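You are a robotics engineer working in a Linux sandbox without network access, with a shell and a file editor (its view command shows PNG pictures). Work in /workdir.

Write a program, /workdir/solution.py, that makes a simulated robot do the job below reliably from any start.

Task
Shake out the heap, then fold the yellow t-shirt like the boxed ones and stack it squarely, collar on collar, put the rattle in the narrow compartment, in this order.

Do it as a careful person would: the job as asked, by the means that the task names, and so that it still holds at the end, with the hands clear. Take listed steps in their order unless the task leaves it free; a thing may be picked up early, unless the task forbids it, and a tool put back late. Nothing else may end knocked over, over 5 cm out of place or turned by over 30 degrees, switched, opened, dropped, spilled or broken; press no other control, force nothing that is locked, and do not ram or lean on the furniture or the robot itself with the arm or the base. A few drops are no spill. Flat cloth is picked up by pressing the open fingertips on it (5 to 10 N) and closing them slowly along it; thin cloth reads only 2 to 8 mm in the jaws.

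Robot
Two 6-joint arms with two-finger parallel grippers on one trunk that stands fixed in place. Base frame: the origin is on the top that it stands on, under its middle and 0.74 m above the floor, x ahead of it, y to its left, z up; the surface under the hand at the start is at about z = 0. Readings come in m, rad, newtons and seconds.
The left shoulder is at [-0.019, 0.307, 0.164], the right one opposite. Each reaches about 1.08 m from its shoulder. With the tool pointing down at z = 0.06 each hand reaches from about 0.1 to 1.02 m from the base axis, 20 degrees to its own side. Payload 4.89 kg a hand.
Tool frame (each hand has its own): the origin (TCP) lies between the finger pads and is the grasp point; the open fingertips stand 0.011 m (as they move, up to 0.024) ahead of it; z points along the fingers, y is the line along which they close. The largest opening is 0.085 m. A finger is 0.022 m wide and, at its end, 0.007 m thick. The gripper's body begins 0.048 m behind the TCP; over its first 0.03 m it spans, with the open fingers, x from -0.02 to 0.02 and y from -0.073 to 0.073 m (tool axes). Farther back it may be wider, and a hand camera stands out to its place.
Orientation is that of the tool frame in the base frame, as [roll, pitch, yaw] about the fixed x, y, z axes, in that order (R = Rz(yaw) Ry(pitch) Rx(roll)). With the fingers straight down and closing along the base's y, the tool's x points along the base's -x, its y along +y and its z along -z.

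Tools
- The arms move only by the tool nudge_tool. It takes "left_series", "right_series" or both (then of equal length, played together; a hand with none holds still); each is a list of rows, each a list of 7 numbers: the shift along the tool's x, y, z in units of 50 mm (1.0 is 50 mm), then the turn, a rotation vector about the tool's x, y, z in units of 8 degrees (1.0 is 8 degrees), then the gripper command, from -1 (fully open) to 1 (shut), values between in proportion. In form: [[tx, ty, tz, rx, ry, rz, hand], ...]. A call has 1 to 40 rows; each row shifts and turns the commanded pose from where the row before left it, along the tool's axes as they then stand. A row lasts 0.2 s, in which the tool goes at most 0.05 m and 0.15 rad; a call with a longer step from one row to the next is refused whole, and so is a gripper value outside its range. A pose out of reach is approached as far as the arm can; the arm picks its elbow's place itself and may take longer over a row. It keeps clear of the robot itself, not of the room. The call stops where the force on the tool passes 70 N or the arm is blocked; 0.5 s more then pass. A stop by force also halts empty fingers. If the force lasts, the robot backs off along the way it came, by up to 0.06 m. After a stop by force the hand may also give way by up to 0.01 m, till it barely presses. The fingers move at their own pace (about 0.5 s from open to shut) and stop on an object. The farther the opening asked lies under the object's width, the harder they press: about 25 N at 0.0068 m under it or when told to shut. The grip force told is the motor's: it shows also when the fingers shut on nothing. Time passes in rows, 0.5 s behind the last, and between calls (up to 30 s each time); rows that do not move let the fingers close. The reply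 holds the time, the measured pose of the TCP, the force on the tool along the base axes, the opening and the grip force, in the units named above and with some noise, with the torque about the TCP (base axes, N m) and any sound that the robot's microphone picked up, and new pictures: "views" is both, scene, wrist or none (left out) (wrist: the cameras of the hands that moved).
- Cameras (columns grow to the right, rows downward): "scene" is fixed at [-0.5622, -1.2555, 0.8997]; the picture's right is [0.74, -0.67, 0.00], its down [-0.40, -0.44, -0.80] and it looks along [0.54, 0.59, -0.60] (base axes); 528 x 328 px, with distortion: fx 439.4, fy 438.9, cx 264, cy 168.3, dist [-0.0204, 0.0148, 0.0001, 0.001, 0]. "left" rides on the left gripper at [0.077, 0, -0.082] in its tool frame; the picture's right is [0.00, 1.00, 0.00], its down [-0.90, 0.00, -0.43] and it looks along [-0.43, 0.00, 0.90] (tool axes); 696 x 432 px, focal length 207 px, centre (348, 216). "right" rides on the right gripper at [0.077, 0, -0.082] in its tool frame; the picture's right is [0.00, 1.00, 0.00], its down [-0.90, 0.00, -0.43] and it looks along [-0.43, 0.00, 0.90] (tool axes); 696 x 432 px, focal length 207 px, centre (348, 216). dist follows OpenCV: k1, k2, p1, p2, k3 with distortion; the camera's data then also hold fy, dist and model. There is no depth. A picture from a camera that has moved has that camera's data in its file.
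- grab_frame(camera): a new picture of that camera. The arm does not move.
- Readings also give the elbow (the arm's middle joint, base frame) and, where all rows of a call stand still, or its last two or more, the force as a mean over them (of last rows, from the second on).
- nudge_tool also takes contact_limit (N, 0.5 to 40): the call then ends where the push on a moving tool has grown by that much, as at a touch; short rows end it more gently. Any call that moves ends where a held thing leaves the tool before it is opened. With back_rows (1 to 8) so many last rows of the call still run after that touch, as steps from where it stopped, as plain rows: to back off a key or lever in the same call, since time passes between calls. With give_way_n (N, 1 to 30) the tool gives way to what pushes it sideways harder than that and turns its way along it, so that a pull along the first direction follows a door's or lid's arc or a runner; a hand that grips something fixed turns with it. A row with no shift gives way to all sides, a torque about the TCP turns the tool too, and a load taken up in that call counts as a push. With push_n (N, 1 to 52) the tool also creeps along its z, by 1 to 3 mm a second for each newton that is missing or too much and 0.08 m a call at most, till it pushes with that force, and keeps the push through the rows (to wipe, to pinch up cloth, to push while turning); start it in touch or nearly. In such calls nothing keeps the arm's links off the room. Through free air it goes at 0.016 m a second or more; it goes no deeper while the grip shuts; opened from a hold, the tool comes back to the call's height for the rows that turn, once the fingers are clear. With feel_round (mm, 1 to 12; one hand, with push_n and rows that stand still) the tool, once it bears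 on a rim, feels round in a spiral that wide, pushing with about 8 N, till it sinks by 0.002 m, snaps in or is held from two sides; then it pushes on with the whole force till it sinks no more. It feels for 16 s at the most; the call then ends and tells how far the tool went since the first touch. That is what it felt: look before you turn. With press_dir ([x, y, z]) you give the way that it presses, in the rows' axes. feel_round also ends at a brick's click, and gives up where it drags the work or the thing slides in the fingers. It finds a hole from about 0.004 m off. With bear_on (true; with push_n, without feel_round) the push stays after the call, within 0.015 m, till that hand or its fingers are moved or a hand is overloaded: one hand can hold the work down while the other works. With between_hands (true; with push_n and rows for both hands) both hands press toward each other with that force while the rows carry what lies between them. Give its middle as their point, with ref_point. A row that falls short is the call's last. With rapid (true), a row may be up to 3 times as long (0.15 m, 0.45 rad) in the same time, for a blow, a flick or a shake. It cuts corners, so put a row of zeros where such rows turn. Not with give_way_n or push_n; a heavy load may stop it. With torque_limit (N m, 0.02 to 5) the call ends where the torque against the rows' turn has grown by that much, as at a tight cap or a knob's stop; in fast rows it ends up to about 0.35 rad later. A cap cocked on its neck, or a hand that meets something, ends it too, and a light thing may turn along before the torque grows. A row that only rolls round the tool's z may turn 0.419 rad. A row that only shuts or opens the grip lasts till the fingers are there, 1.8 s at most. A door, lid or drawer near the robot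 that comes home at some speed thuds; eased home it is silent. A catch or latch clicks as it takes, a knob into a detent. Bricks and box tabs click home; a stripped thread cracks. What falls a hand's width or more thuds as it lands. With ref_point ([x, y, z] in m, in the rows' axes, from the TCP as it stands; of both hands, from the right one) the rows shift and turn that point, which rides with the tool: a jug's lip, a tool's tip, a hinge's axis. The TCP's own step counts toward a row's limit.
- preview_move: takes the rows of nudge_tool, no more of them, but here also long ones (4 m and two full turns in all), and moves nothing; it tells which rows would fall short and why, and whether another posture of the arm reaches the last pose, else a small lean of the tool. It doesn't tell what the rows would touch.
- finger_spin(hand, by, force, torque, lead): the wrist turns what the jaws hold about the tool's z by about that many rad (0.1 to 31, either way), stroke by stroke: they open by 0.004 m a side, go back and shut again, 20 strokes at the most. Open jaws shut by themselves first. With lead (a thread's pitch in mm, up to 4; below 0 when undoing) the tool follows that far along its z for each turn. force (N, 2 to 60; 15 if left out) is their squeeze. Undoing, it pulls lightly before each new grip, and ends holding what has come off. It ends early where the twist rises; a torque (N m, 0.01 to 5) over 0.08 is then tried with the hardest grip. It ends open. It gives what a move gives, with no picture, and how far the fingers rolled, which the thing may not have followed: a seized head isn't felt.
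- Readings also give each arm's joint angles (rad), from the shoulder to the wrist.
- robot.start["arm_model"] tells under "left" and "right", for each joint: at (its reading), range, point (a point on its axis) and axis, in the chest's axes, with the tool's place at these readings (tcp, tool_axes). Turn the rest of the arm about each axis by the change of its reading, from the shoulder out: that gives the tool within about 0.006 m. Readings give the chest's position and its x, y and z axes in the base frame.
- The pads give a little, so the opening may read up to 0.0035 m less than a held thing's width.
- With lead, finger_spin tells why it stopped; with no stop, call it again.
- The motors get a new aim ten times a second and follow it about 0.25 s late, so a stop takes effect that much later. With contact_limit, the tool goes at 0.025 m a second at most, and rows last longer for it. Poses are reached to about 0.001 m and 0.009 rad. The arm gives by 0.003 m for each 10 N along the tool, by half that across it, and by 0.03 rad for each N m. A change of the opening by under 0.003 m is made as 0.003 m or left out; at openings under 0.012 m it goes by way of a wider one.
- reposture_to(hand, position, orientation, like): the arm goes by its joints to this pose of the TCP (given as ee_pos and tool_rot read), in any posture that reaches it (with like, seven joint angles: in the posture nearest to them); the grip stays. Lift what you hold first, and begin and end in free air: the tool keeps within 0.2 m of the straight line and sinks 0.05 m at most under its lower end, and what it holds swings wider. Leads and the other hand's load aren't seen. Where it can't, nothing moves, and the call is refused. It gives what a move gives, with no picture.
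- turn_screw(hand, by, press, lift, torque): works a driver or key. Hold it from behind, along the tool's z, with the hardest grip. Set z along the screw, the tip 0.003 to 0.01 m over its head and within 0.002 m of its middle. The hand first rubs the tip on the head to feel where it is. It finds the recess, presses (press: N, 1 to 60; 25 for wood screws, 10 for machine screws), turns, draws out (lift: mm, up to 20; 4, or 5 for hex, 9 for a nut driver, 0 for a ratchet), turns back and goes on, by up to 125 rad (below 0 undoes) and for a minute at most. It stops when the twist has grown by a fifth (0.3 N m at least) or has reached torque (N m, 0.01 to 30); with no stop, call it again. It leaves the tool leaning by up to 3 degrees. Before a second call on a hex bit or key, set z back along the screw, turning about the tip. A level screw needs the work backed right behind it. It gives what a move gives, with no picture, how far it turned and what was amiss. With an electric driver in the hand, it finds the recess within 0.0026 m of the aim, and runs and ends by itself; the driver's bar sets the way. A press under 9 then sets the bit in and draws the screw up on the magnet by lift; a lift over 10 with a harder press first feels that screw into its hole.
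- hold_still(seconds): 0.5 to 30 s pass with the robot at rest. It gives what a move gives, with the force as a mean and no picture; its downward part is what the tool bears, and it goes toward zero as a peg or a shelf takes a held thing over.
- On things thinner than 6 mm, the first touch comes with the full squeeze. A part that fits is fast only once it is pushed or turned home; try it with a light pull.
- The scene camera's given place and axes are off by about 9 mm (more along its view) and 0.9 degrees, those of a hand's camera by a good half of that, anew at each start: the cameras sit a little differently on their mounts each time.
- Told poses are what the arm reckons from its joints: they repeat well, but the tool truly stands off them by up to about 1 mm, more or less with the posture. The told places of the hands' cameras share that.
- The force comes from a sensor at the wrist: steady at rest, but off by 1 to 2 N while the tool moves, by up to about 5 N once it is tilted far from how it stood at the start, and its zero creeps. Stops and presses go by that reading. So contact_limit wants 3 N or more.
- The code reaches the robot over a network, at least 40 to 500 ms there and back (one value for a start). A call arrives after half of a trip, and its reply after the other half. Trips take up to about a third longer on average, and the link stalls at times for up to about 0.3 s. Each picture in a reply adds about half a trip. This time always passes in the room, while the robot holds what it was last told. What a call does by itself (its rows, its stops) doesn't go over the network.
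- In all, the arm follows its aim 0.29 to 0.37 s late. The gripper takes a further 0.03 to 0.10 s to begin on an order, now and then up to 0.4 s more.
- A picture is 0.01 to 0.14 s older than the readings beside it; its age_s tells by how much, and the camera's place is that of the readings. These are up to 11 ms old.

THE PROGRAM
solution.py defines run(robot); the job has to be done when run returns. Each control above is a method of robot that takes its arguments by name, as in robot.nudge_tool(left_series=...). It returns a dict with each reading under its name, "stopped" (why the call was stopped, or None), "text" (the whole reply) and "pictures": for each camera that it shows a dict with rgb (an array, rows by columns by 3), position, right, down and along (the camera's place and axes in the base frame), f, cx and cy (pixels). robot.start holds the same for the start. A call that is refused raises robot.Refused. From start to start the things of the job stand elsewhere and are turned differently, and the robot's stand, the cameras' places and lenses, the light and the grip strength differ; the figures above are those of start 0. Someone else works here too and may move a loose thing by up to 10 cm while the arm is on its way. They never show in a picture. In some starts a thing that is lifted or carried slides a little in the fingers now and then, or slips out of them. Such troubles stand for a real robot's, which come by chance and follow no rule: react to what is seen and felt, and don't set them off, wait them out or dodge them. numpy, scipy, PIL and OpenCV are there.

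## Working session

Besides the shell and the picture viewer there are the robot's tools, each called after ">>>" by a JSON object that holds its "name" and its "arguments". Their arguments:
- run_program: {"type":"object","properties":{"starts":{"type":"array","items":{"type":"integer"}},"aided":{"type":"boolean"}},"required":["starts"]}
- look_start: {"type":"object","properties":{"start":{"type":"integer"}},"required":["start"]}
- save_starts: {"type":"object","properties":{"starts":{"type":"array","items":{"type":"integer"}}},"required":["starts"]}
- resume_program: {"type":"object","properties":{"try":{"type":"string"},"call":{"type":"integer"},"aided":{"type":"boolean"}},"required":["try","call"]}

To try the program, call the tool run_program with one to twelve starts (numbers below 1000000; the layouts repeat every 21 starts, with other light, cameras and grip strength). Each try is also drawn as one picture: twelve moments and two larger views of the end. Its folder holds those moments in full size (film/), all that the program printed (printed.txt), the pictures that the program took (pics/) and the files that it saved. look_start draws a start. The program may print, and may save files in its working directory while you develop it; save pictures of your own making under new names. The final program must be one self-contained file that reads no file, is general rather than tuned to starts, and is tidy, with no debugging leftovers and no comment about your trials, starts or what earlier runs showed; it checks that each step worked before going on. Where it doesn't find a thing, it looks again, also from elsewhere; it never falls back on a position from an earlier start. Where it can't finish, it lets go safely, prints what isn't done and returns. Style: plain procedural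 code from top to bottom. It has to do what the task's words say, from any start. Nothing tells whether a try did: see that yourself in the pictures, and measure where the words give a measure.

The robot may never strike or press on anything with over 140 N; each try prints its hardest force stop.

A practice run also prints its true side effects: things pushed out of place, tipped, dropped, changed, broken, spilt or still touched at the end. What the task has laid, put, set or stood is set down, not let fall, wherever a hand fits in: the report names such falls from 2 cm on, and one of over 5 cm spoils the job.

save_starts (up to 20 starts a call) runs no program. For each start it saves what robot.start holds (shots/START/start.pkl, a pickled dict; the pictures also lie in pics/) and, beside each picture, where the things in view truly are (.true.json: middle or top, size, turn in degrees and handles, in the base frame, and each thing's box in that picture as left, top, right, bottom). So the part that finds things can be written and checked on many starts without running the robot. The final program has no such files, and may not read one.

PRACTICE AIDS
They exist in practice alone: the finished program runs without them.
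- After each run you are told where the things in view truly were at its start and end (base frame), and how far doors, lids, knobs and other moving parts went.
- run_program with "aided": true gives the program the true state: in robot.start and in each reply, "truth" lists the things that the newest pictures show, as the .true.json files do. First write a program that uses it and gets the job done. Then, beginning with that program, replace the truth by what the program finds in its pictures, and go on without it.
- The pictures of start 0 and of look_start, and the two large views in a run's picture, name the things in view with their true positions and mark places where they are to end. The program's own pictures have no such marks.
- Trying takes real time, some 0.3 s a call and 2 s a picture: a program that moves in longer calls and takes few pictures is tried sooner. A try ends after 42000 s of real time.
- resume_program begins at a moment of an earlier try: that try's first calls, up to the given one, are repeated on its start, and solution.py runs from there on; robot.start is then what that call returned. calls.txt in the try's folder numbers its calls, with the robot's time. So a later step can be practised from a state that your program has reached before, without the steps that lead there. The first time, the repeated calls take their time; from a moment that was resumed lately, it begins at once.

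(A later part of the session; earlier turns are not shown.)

View /workdir/v/a.png

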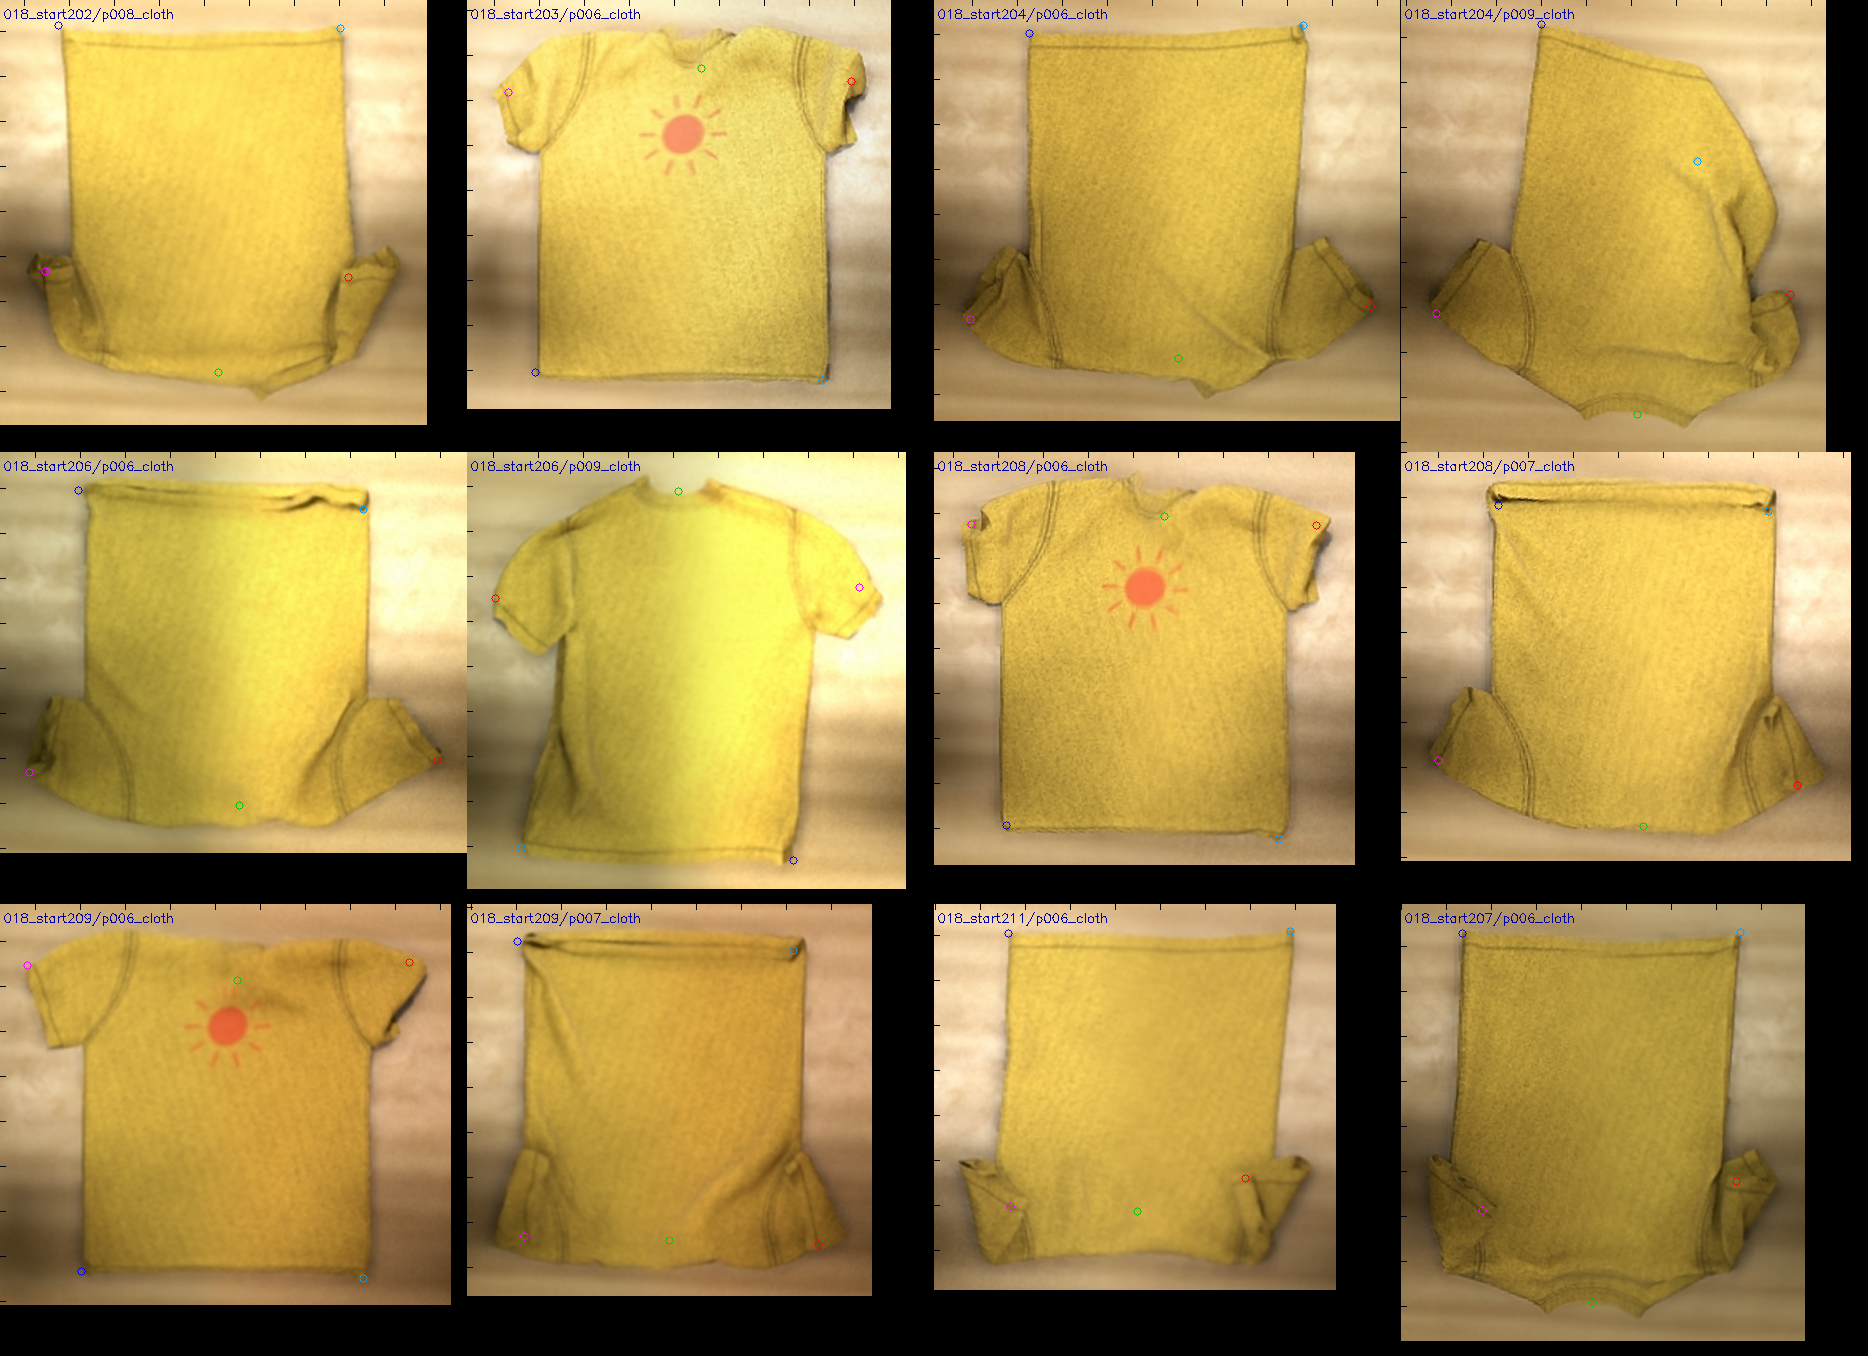

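View /workdir/v/b.png

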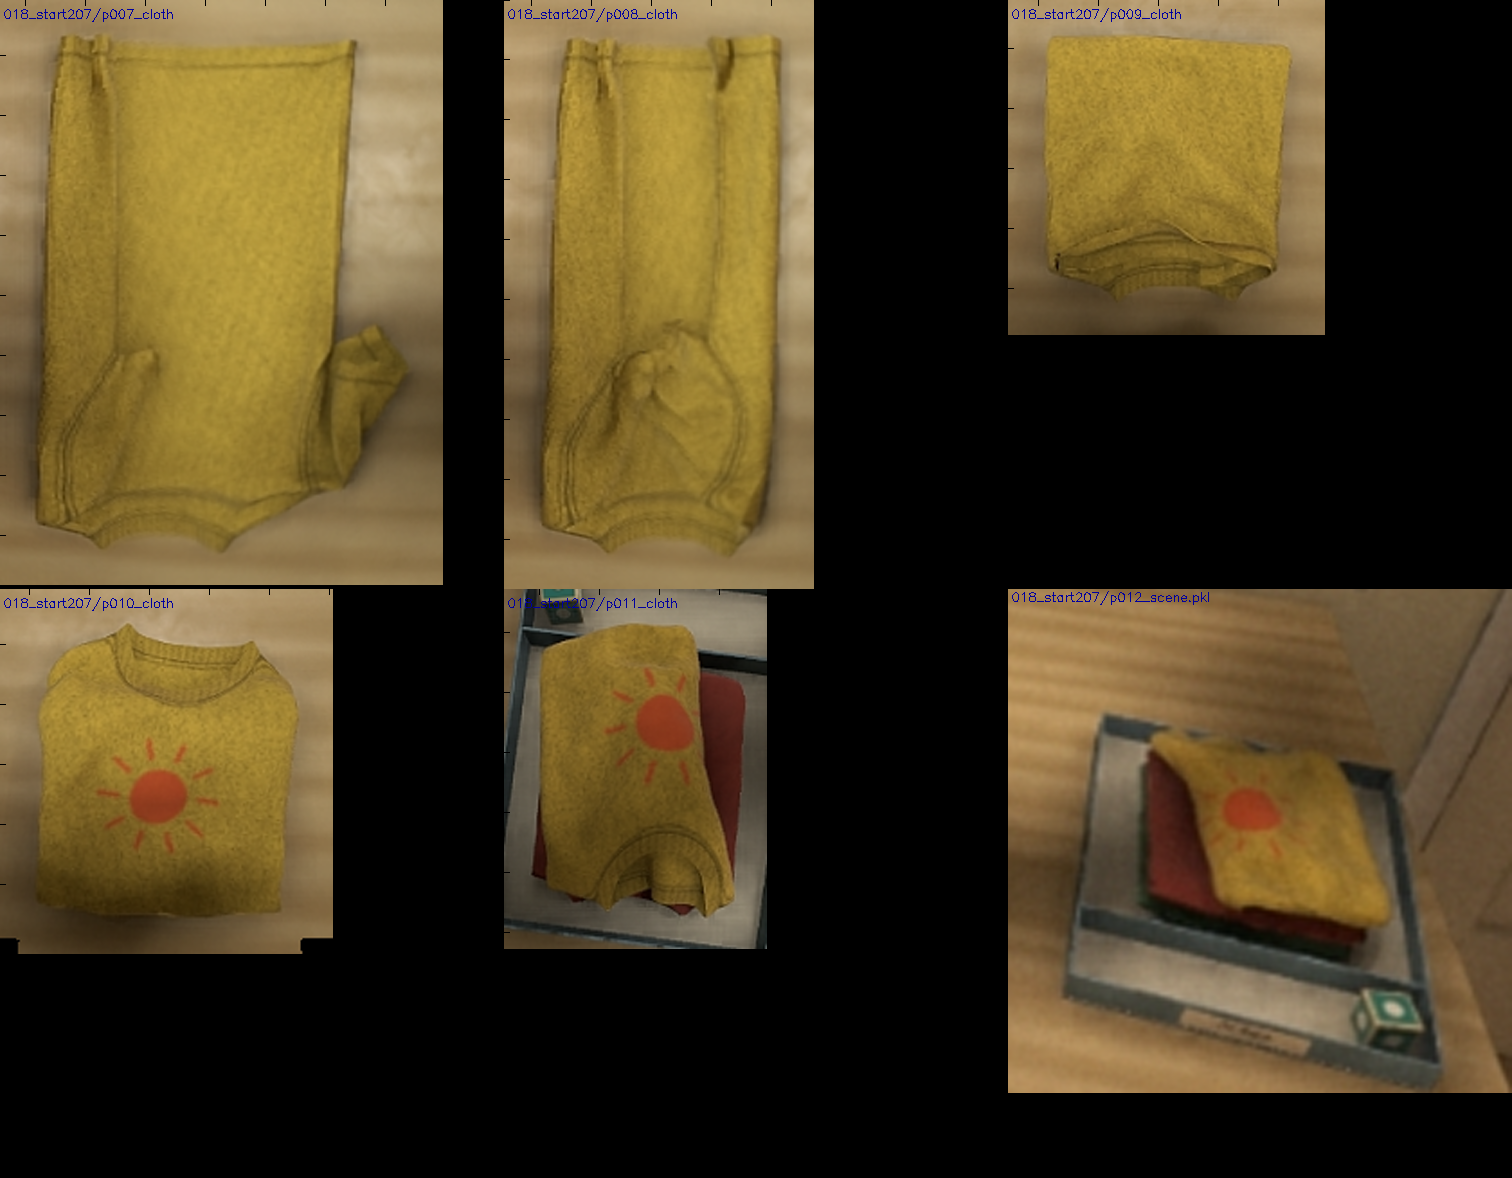

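```bash
cd /workdir; ls; ls src dev; wc -l src/*.py dev/*.py; cat src/a_base.py
```

```text
__pycache__
dev
pics
runs
shots
solution.py
src
start0
v
dev:
base.py
big.py
c_do_008.py
c_do_012.py
dry.py
e1.py
e2.py
e3.py
e4.py
e5.py
e6.py
e7.py
e8.py
e9.py
fake.py
geo.py
hooks.py
kin.py
lib0.py
mk.sh
off.py
ov.py
sheet.py
show.py
src_017
ws.py

src:
a_base.py
b_see.py
c_do.py
d_rattle.py
   313 src/a_base.py
   366 src/b_see.py
   448 src/c_do.py
   128 src/d_rattle.py
   271 dev/base.py
    23 dev/big.py
   330 dev/c_do_008.py
   338 dev/c_do_012.py
    55 dev/dry.py
    13 dev/e1.py
    16 dev/e2.py
    22 dev/e3.py
    92 dev/e4.py
    39 dev/e5.py
    19 dev/e6.py
    10 dev/e7.py
    27 dev/e8.py
    41 dev/e9.py
    28 dev/fake.py
     5 dev/geo.py
    62 dev/hooks.py
    21 dev/kin.py
    91 dev/lib0.py
    27 dev/off.py
    14 dev/ov.py
    17 dev/sheet.py
    21 dev/show.py
    14 dev/ws.py
  2851 total
"""Shake out the yellow t-shirt, fold it like the boxed ones, stack it on them, then put the rattle away.

A hand's pose is (x, y, z of the shut fingertips, yaw, lean toward x, lean toward y, opening): metres and degrees.
At yaw 0 the fingers close along y and the camera is on the robot's side.
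"""
import re

import cv2
import numpy as np
from scipy.ndimage import gaussian_filter1d
from scipy.optimize import least_squares
from scipy.spatial import cKDTree
from scipy.spatial.transform import Rotation

HANDS = ("left", "right")
SIDE = {"left": 1, "right": -1}
JOINTS = [0, 1, 3, 4, 5, 6]
UPRIGHT = np.diag([-1.0, 1.0, -1.0])
TIP = 0.024                                  # the shut fingertips stand this far ahead of the TCP
WIDE = 0.085                                 # the largest opening
MIDDLE = -0.04                               # y of the stretch of table that both hands reach well
SIDE_WALL, SHELF_DEPTH, SHELF_HEIGHT = 0.58, 0.235, 0.675
PIXEL = 0.0015                               # grain of the views from above
S = {}                                       # the robot, and what is known of it and of the room


class Trouble(Exception):
    """A step did not go as planned."""


# ---------------------------------------------------------------- geometry

def unit(v):
    return np.asarray(v, float) / (np.linalg.norm(v) + 1e-12)


def heading(v):
    return float(np.degrees(np.arctan2(v[1], v[0])))


def along(degrees):
    return np.array([np.cos(np.radians(degrees)), np.sin(np.radians(degrees))])


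def across(v):
    return np.array([-v[1], v[0]])


def wrap(angle, period=360.0):
    return (angle + period / 2) % period - period / 2


def turn(vector):
    return cv2.Rodrigues(np.asarray(vector, float))[0]


def turn_vector(matrix):
    return cv2.Rodrigues(matrix)[0].ravel()


def leaning(lean):
    return turn(np.radians([lean[1], -lean[0], 0]))


def tool_frame(pose):
    """The TCP and the tool's axes at a pose."""
    axes = leaning(pose[4:6]) @ turn([0, 0, np.radians(pose[3])]) @ UPRIGHT
    return pose[:3] - TIP * axes[:, 2], axes


def attitude(axes, near):
    """The yaw, within half a turn of a given one, and the lean that give these axes of the tool."""
    lean = unit(axes[:2, 2]) * np.degrees(np.arccos(np.clip(-axes[2, 2], -1, 1)))
    return near + wrap(heading((leaning(lean).T @ axes @ UPRIGHT)[:, 0]) - near), lean


def at(xy=None, z=None, yaw=None, lean=None, grip=None, pace=0.047):
    """A waypoint: what is left out stays as it is; pace is the longest step of a row on the way to it."""
    point = np.full(8, np.nan)
    for where, value in ((slice(0, 2), xy), (2, z), (3, yaw), (slice(4, 6), lean), (6, grip), (7, pace)):
        if value is not None:
            point[where] = value
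    return point


def chain(*stages):
    """Joins stages, each {hand: waypoints}, into one path; a hand with fewer waypoints waits."""
    path = {hand: [] for hand in HANDS if any(hand in stage for stage in stages)}
    for stage in stages:
        length = max(len(points) for points in stage.values())
        for hand in path:
            points = list(stage.get(hand, []))
            path[hand] += points + [at()] * (length - len(points))
    return path


def row_poses(path, spin=8.0):
    """The pose of each hand after every row of a path."""
    path = chain(path)
    now = {hand: S["pose"][hand] for hand in path}
    rows = {hand: [] for hand in path}
    for points in zip(*path.values()):
        goal, count = {}, 1
        for hand, point in zip(path, points):
            goal[hand] = np.where(np.isnan(point[:7]), now[hand], point[:7])
            change = goal[hand] - now[hand]
            tilt = np.linalg.norm(change[4:6])
            shift = np.linalg.norm(change[:3]) + TIP * np.radians(tilt)
            count = max(count, int(np.ceil(max(shift / point[7], np.hypot(change[3], tilt) / spin) - 1e-6)))
        for hand in path:
            rows[hand] += [now[hand] + (goal[hand] - now[hand]) * (i + 1) / count for i in range(count)]
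        now = goal
    return rows


# ---------------------------------------------------------------- the arms and the room they need

def arm_at(hand, angles):
    """The joints' points and axes, the TCP and the tool's axes at these joint angles."""
    model = S["model"][hand]
    rotation, shift, points, axes = np.eye(3), S["chest"], [], []
    for j in JOINTS:
        points.append(rotation @ model["point"][j] + shift)
        axes.append(unit(rotation @ model["axis"][j]))
        step = turn(axes[-1] * (angles[j] - model["at"][j]))
        rotation, shift = step @ rotation, step @ (shift - points[-1]) + points[-1]
    return np.array(points), np.array(axes), rotation @ model["tcp"] + shift, rotation @ np.array(model["tool_axes"]).T


def angles_for(hand, angles, pose):
    """The joint angles for a pose, found from nearby ones; None if it is out of reach or right over the arm's foot."""
    angles, (goal, goal_axes) = angles.copy(), tool_frame(pose)
    low, high = np.array(S["model"][hand]["range"])[JOINTS].T
    for _ in range(25):
        points, axes, tcp, tool = arm_at(hand, angles)
        error = np.r_[goal - tcp, turn_vector(goal_axes @ tool.T)]
        if np.abs(error).max() < 1e-3:
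            in_range = np.all((angles[JOINTS] > low + 0.03) & (angles[JOINTS] < high - 0.03))
            return angles if in_range and np.linalg.norm((points[3] - points[0])[:2]) > 0.1 else None
        jacobian = np.vstack([np.cross(axes, tcp - points).T, axes.T])
        step = jacobian.T @ np.linalg.solve(jacobian @ jacobian.T + 1e-5 * np.eye(6), error)
        angles[JOINTS] += step * min(1, 0.4 / np.abs(step).max())
    return None


def arm_balls(hand, angles):
    """The arm's links as balls (x, y, z, radius): six for the foot and upper arm, and last, six for the hand."""
    joint, _, tcp, tool = arm_at(hand, angles)
    offset, wrist = unit(joint[4] - joint[3]), unit(joint[5] - joint[4])
    elbow = joint[2] + offset * ((joint[3] - joint[2]) @ offset)
    balls = [(np.r_[joint[0][:2], 0.10], 0.08), (np.r_[joint[0][:2], 0.16], 0.08), (joint[1], 0.085)]
    balls += [(joint[1] + (joint[2] - joint[1]) * part, 0.06) for part in (0.25, 0.5, 0.75)]
    balls += [(joint[2], 0.08), (elbow, 0.065), (joint[3] - offset * 0.015, 0.055),
              ((joint[3] + joint[4]) / 2, 0.045), (joint[4] - wrist * 0.015, 0.055)]
    balls += [(elbow + (joint[3] - elbow) * part, 0.048) for part in (0.2, 0.4, 0.6, 0.8)]
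    balls += [(tcp + tool @ place, radius) for place, radius in (
        ((0, 0, -0.255), 0.055), ((0, 0, -0.19), 0.045), ((0, 0, -0.13), 0.045),
        ((0.085, 0, -0.10), 0.028), ((0, 0.04, -0.07), 0.031), ((0, -0.04, -0.07), 0.031))]
    return np.array([(*centre, radius) for centre, radius in balls])


def gap_between(these, those):
    return float((np.linalg.norm(these[:, None, :3] - those[:, :3], axis=2) - these[:, None, 3] - those[:, 3]).min())


def room_gap(balls):
    """How far the balls keep from the walls, the shelf, the table and the robot's post."""
    x, y, z, radius = balls.T
    shelf = np.hypot(np.maximum(S["wall"] - SHELF_DEPTH - x, 0), np.maximum(SHELF_HEIGHT - z, 0))
    post = np.hypot(x + 0.3 * np.maximum(z - 0.1, 0), y) - 0.025
    bracket = np.linalg.norm(np.maximum(np.abs(balls[:, :3] - (0.01, 0, 0.08)) - (0.07, 0.03, 0.015), 0), axis=1)
    return float((np.min([S["wall"] - x, SIDE_WALL - y, shelf, post, bracket, z + 0.015], axis=0) - radius).min())


def clearance(path):
    """The least room that a path leaves around the arms; negative if it can't be followed."""
    rows, angles = row_poses(path), dict(S["angles"])
    balls = {hand: arm_balls(hand, angles[hand]) for hand in HANDS}
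    least = 1.0
    for i in range(len(next(iter(rows.values()))))[::-2][::-1]:
        for hand in rows:
            angles[hand] = angles_for(hand, angles[hand], rows[hand][i])
            if angles[hand] is None:
                return -1.0
            balls[hand] = arm_balls(hand, angles[hand])
            least = min(least, room_gap(balls[hand]), gap_between(balls[hand][:6], balls[hand][-6:]) - 0.01)
        least = min(least, gap_between(balls["left"], balls["right"]) - 0.01)
        if least < 0:
            break
    return least


# ---------------------------------------------------------------- moving

def note(reply):
    for hand in HANDS:
        S["tool"][hand] = (np.array(reply[hand + "_ee_pos"], float),
                           Rotation.from_euler("xyz", reply[hand + "_tool_rot"]).as_matrix())
        S["angles"][hand] = np.array(reply[hand + "_joint angles"], float)
        S["force"][hand] = np.array(reply[hand + "_force"], float)
        S["width"][hand] = reply[hand + "_width"]
        S["squeeze"][hand] = reply[hand + "_finger_force"]


def measured_pose(hand):
    (tcp, axes), asked = S["tool"][hand], S["pose"][hand]
    yaw, lean = attitude(axes, asked[3])
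    return np.r_[tcp + TIP * axes[:, 2], yaw, lean, asked[6]]


def begin(robot):
    S.update(robot=robot, model=robot.start["arm_model"], chest=np.array(robot.start["chest position"], float),
             tool={}, angles={}, force={}, width={}, squeeze={}, pose={}, marks={hand: [] for hand in HANDS})
    note(robot.start)
    S["wall"] = max([0.68] + [arm_balls(hand, S["angles"][hand])[:, 0].max() + 0.07 for hand in HANDS])
    for hand in HANDS:
        S["pose"][hand] = np.r_[np.zeros(6), S["width"][hand]]
        S["pose"][hand] = measured_pose(hand)


def series(hand, poses):
    """Rows for nudge_tool. A hand that presses on something stands off the pose it was last told."""
    place, axes = tool_frame(S["pose"][hand]) if np.linalg.norm(S["force"][hand]) > 2.5 else S["tool"][hand]
    rows = []
    for pose in poses:
        next_place, next_axes = tool_frame(pose)
        rows.append(np.r_[axes.T @ (next_place - place) / 0.05, turn_vector(axes.T @ next_axes) / np.radians(8),
                          np.clip(1 - 2 * pose[6] / WIDE, -1, 1)].tolist())
        place, axes = next_place, next_axes
    return rows


def move(path, **options):
    """Follows a path. Tells whether it ended early at a touch that was asked for; any other stop is Trouble."""
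    rows = row_poses(path, 22.0 if options.get("rapid") else 7.8)
    while any(rows.values()):
        part = {hand: poses[:40] for hand, poses in rows.items()}
        try:
            reply = S["robot"].nudge_tool(views="none", **options,
                                          **{hand + "_series": series(hand, part[hand]) for hand in part})
        except S["robot"].Refused as refusal:
            raise Trouble("a move was refused: %s" % refusal)
        note(reply)
        S["pose"].update({hand: poses[-1] for hand, poses in part.items()})
        astray = any(np.linalg.norm(measured_pose(hand)[:3] - S["pose"][hand][:3]) > 0.02 for hand in part)
        if not reply["stopped"] and not astray:
            rows = {hand: poses[40:] for hand, poses in rows.items()}
            continue
        found = re.search(r"row (\d+)(?: \((left|right) hand\))?.*left the tool", reply["stopped"] or "")
        row = min(int(found[1]), len(next(iter(part.values())))) if found else 0
        S["pose"].update({hand: poses[row - 1] for hand, poses in part.items()})
        harmless = found and all(S["pose"][hand][6] > 0.012 for hand in part if found[2] in (hand, None))
        for hand in part:
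            S["pose"][hand] = measured_pose(hand)
            if S["squeeze"][hand] < 3:
                S["pose"][hand][6] = S["width"][hand]
        if harmless:
            rows = row_poses({hand: [np.r_[pose, 0.047] for pose in poses[row:]] for hand, poses in rows.items()}, 7.9)
        elif "contact_limit" in options and reply["stopped"]:
            return True
        else:
            raise Trouble("a move ended early: %s" % (reply["stopped"] or "it fell short"))
    return False


def in_reach(path):
    """Whether the robot itself finds that it can follow a path."""
    rows = row_poses(path)
    every = 1 + len(next(iter(rows.values()))) // 40
    try:
        reply = S["robot"].preview_move(**{hand + "_series": series(hand, rows[hand][::-every][::-1]) for hand in rows})
    except S["robot"].Refused:
        return False
    return "fall short" not in reply["text"]


REST = {"left": at((0.42, 0.36), 0.20, -10, (0, 0), WIDE), "right": at((0.42, -0.44), 0.20, 10, (0, 0), WIDE)}


def routes(goals):
    """Ways through free air to the goals, the shortest first; a hand without a goal goes to rest."""
    goals = {**REST, **goals}
    up = {hand: [at(z=np.clip(S["pose"][hand][2], 0.13, 0.33))] for hand in HANDS}
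    over = {hand: [np.r_[goal[:2], np.clip(goal[2], 0.13, 0.33), goal[3:]]] for hand, goal in goals.items()}
    down = {hand: [goal] for hand, goal in goals.items()}
    yield chain(up, over, down)
    for first, second in (HANDS, HANDS[::-1]):
        yield chain(up, {first: over[first]}, {second: over[second]}, down)
    out = {hand: [at((max(S["pose"][hand][0], 0.36), S["pose"][hand][1]))] for hand in HANDS}
    inward = {hand: [at((max(goal[0], 0.36), goal[1]), over[hand][0][2], goal[3])] for hand, goal in goals.items()}
    yield chain(up, out, inward, over, down)
    yield chain(up, out, {hand: [REST[hand]] for hand in HANDS}, inward, over, down)


def route(goals, then=None):
    """A clear way to the goals that also leaves the path behind it clear, with the room it leaves; or None."""
    best = None
    for way in routes(goals):
        room = clearance(chain(way, then) if then else way)
        if room > 0.002 and (best is None or room > best[1]):
            best = (way, room)
        if room > 0.012:
            break
    return best


def travel(goals):
    found = route(goals)
    if found is None:
        raise Trouble("no clear way for the hands")
    move(found[0])
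```

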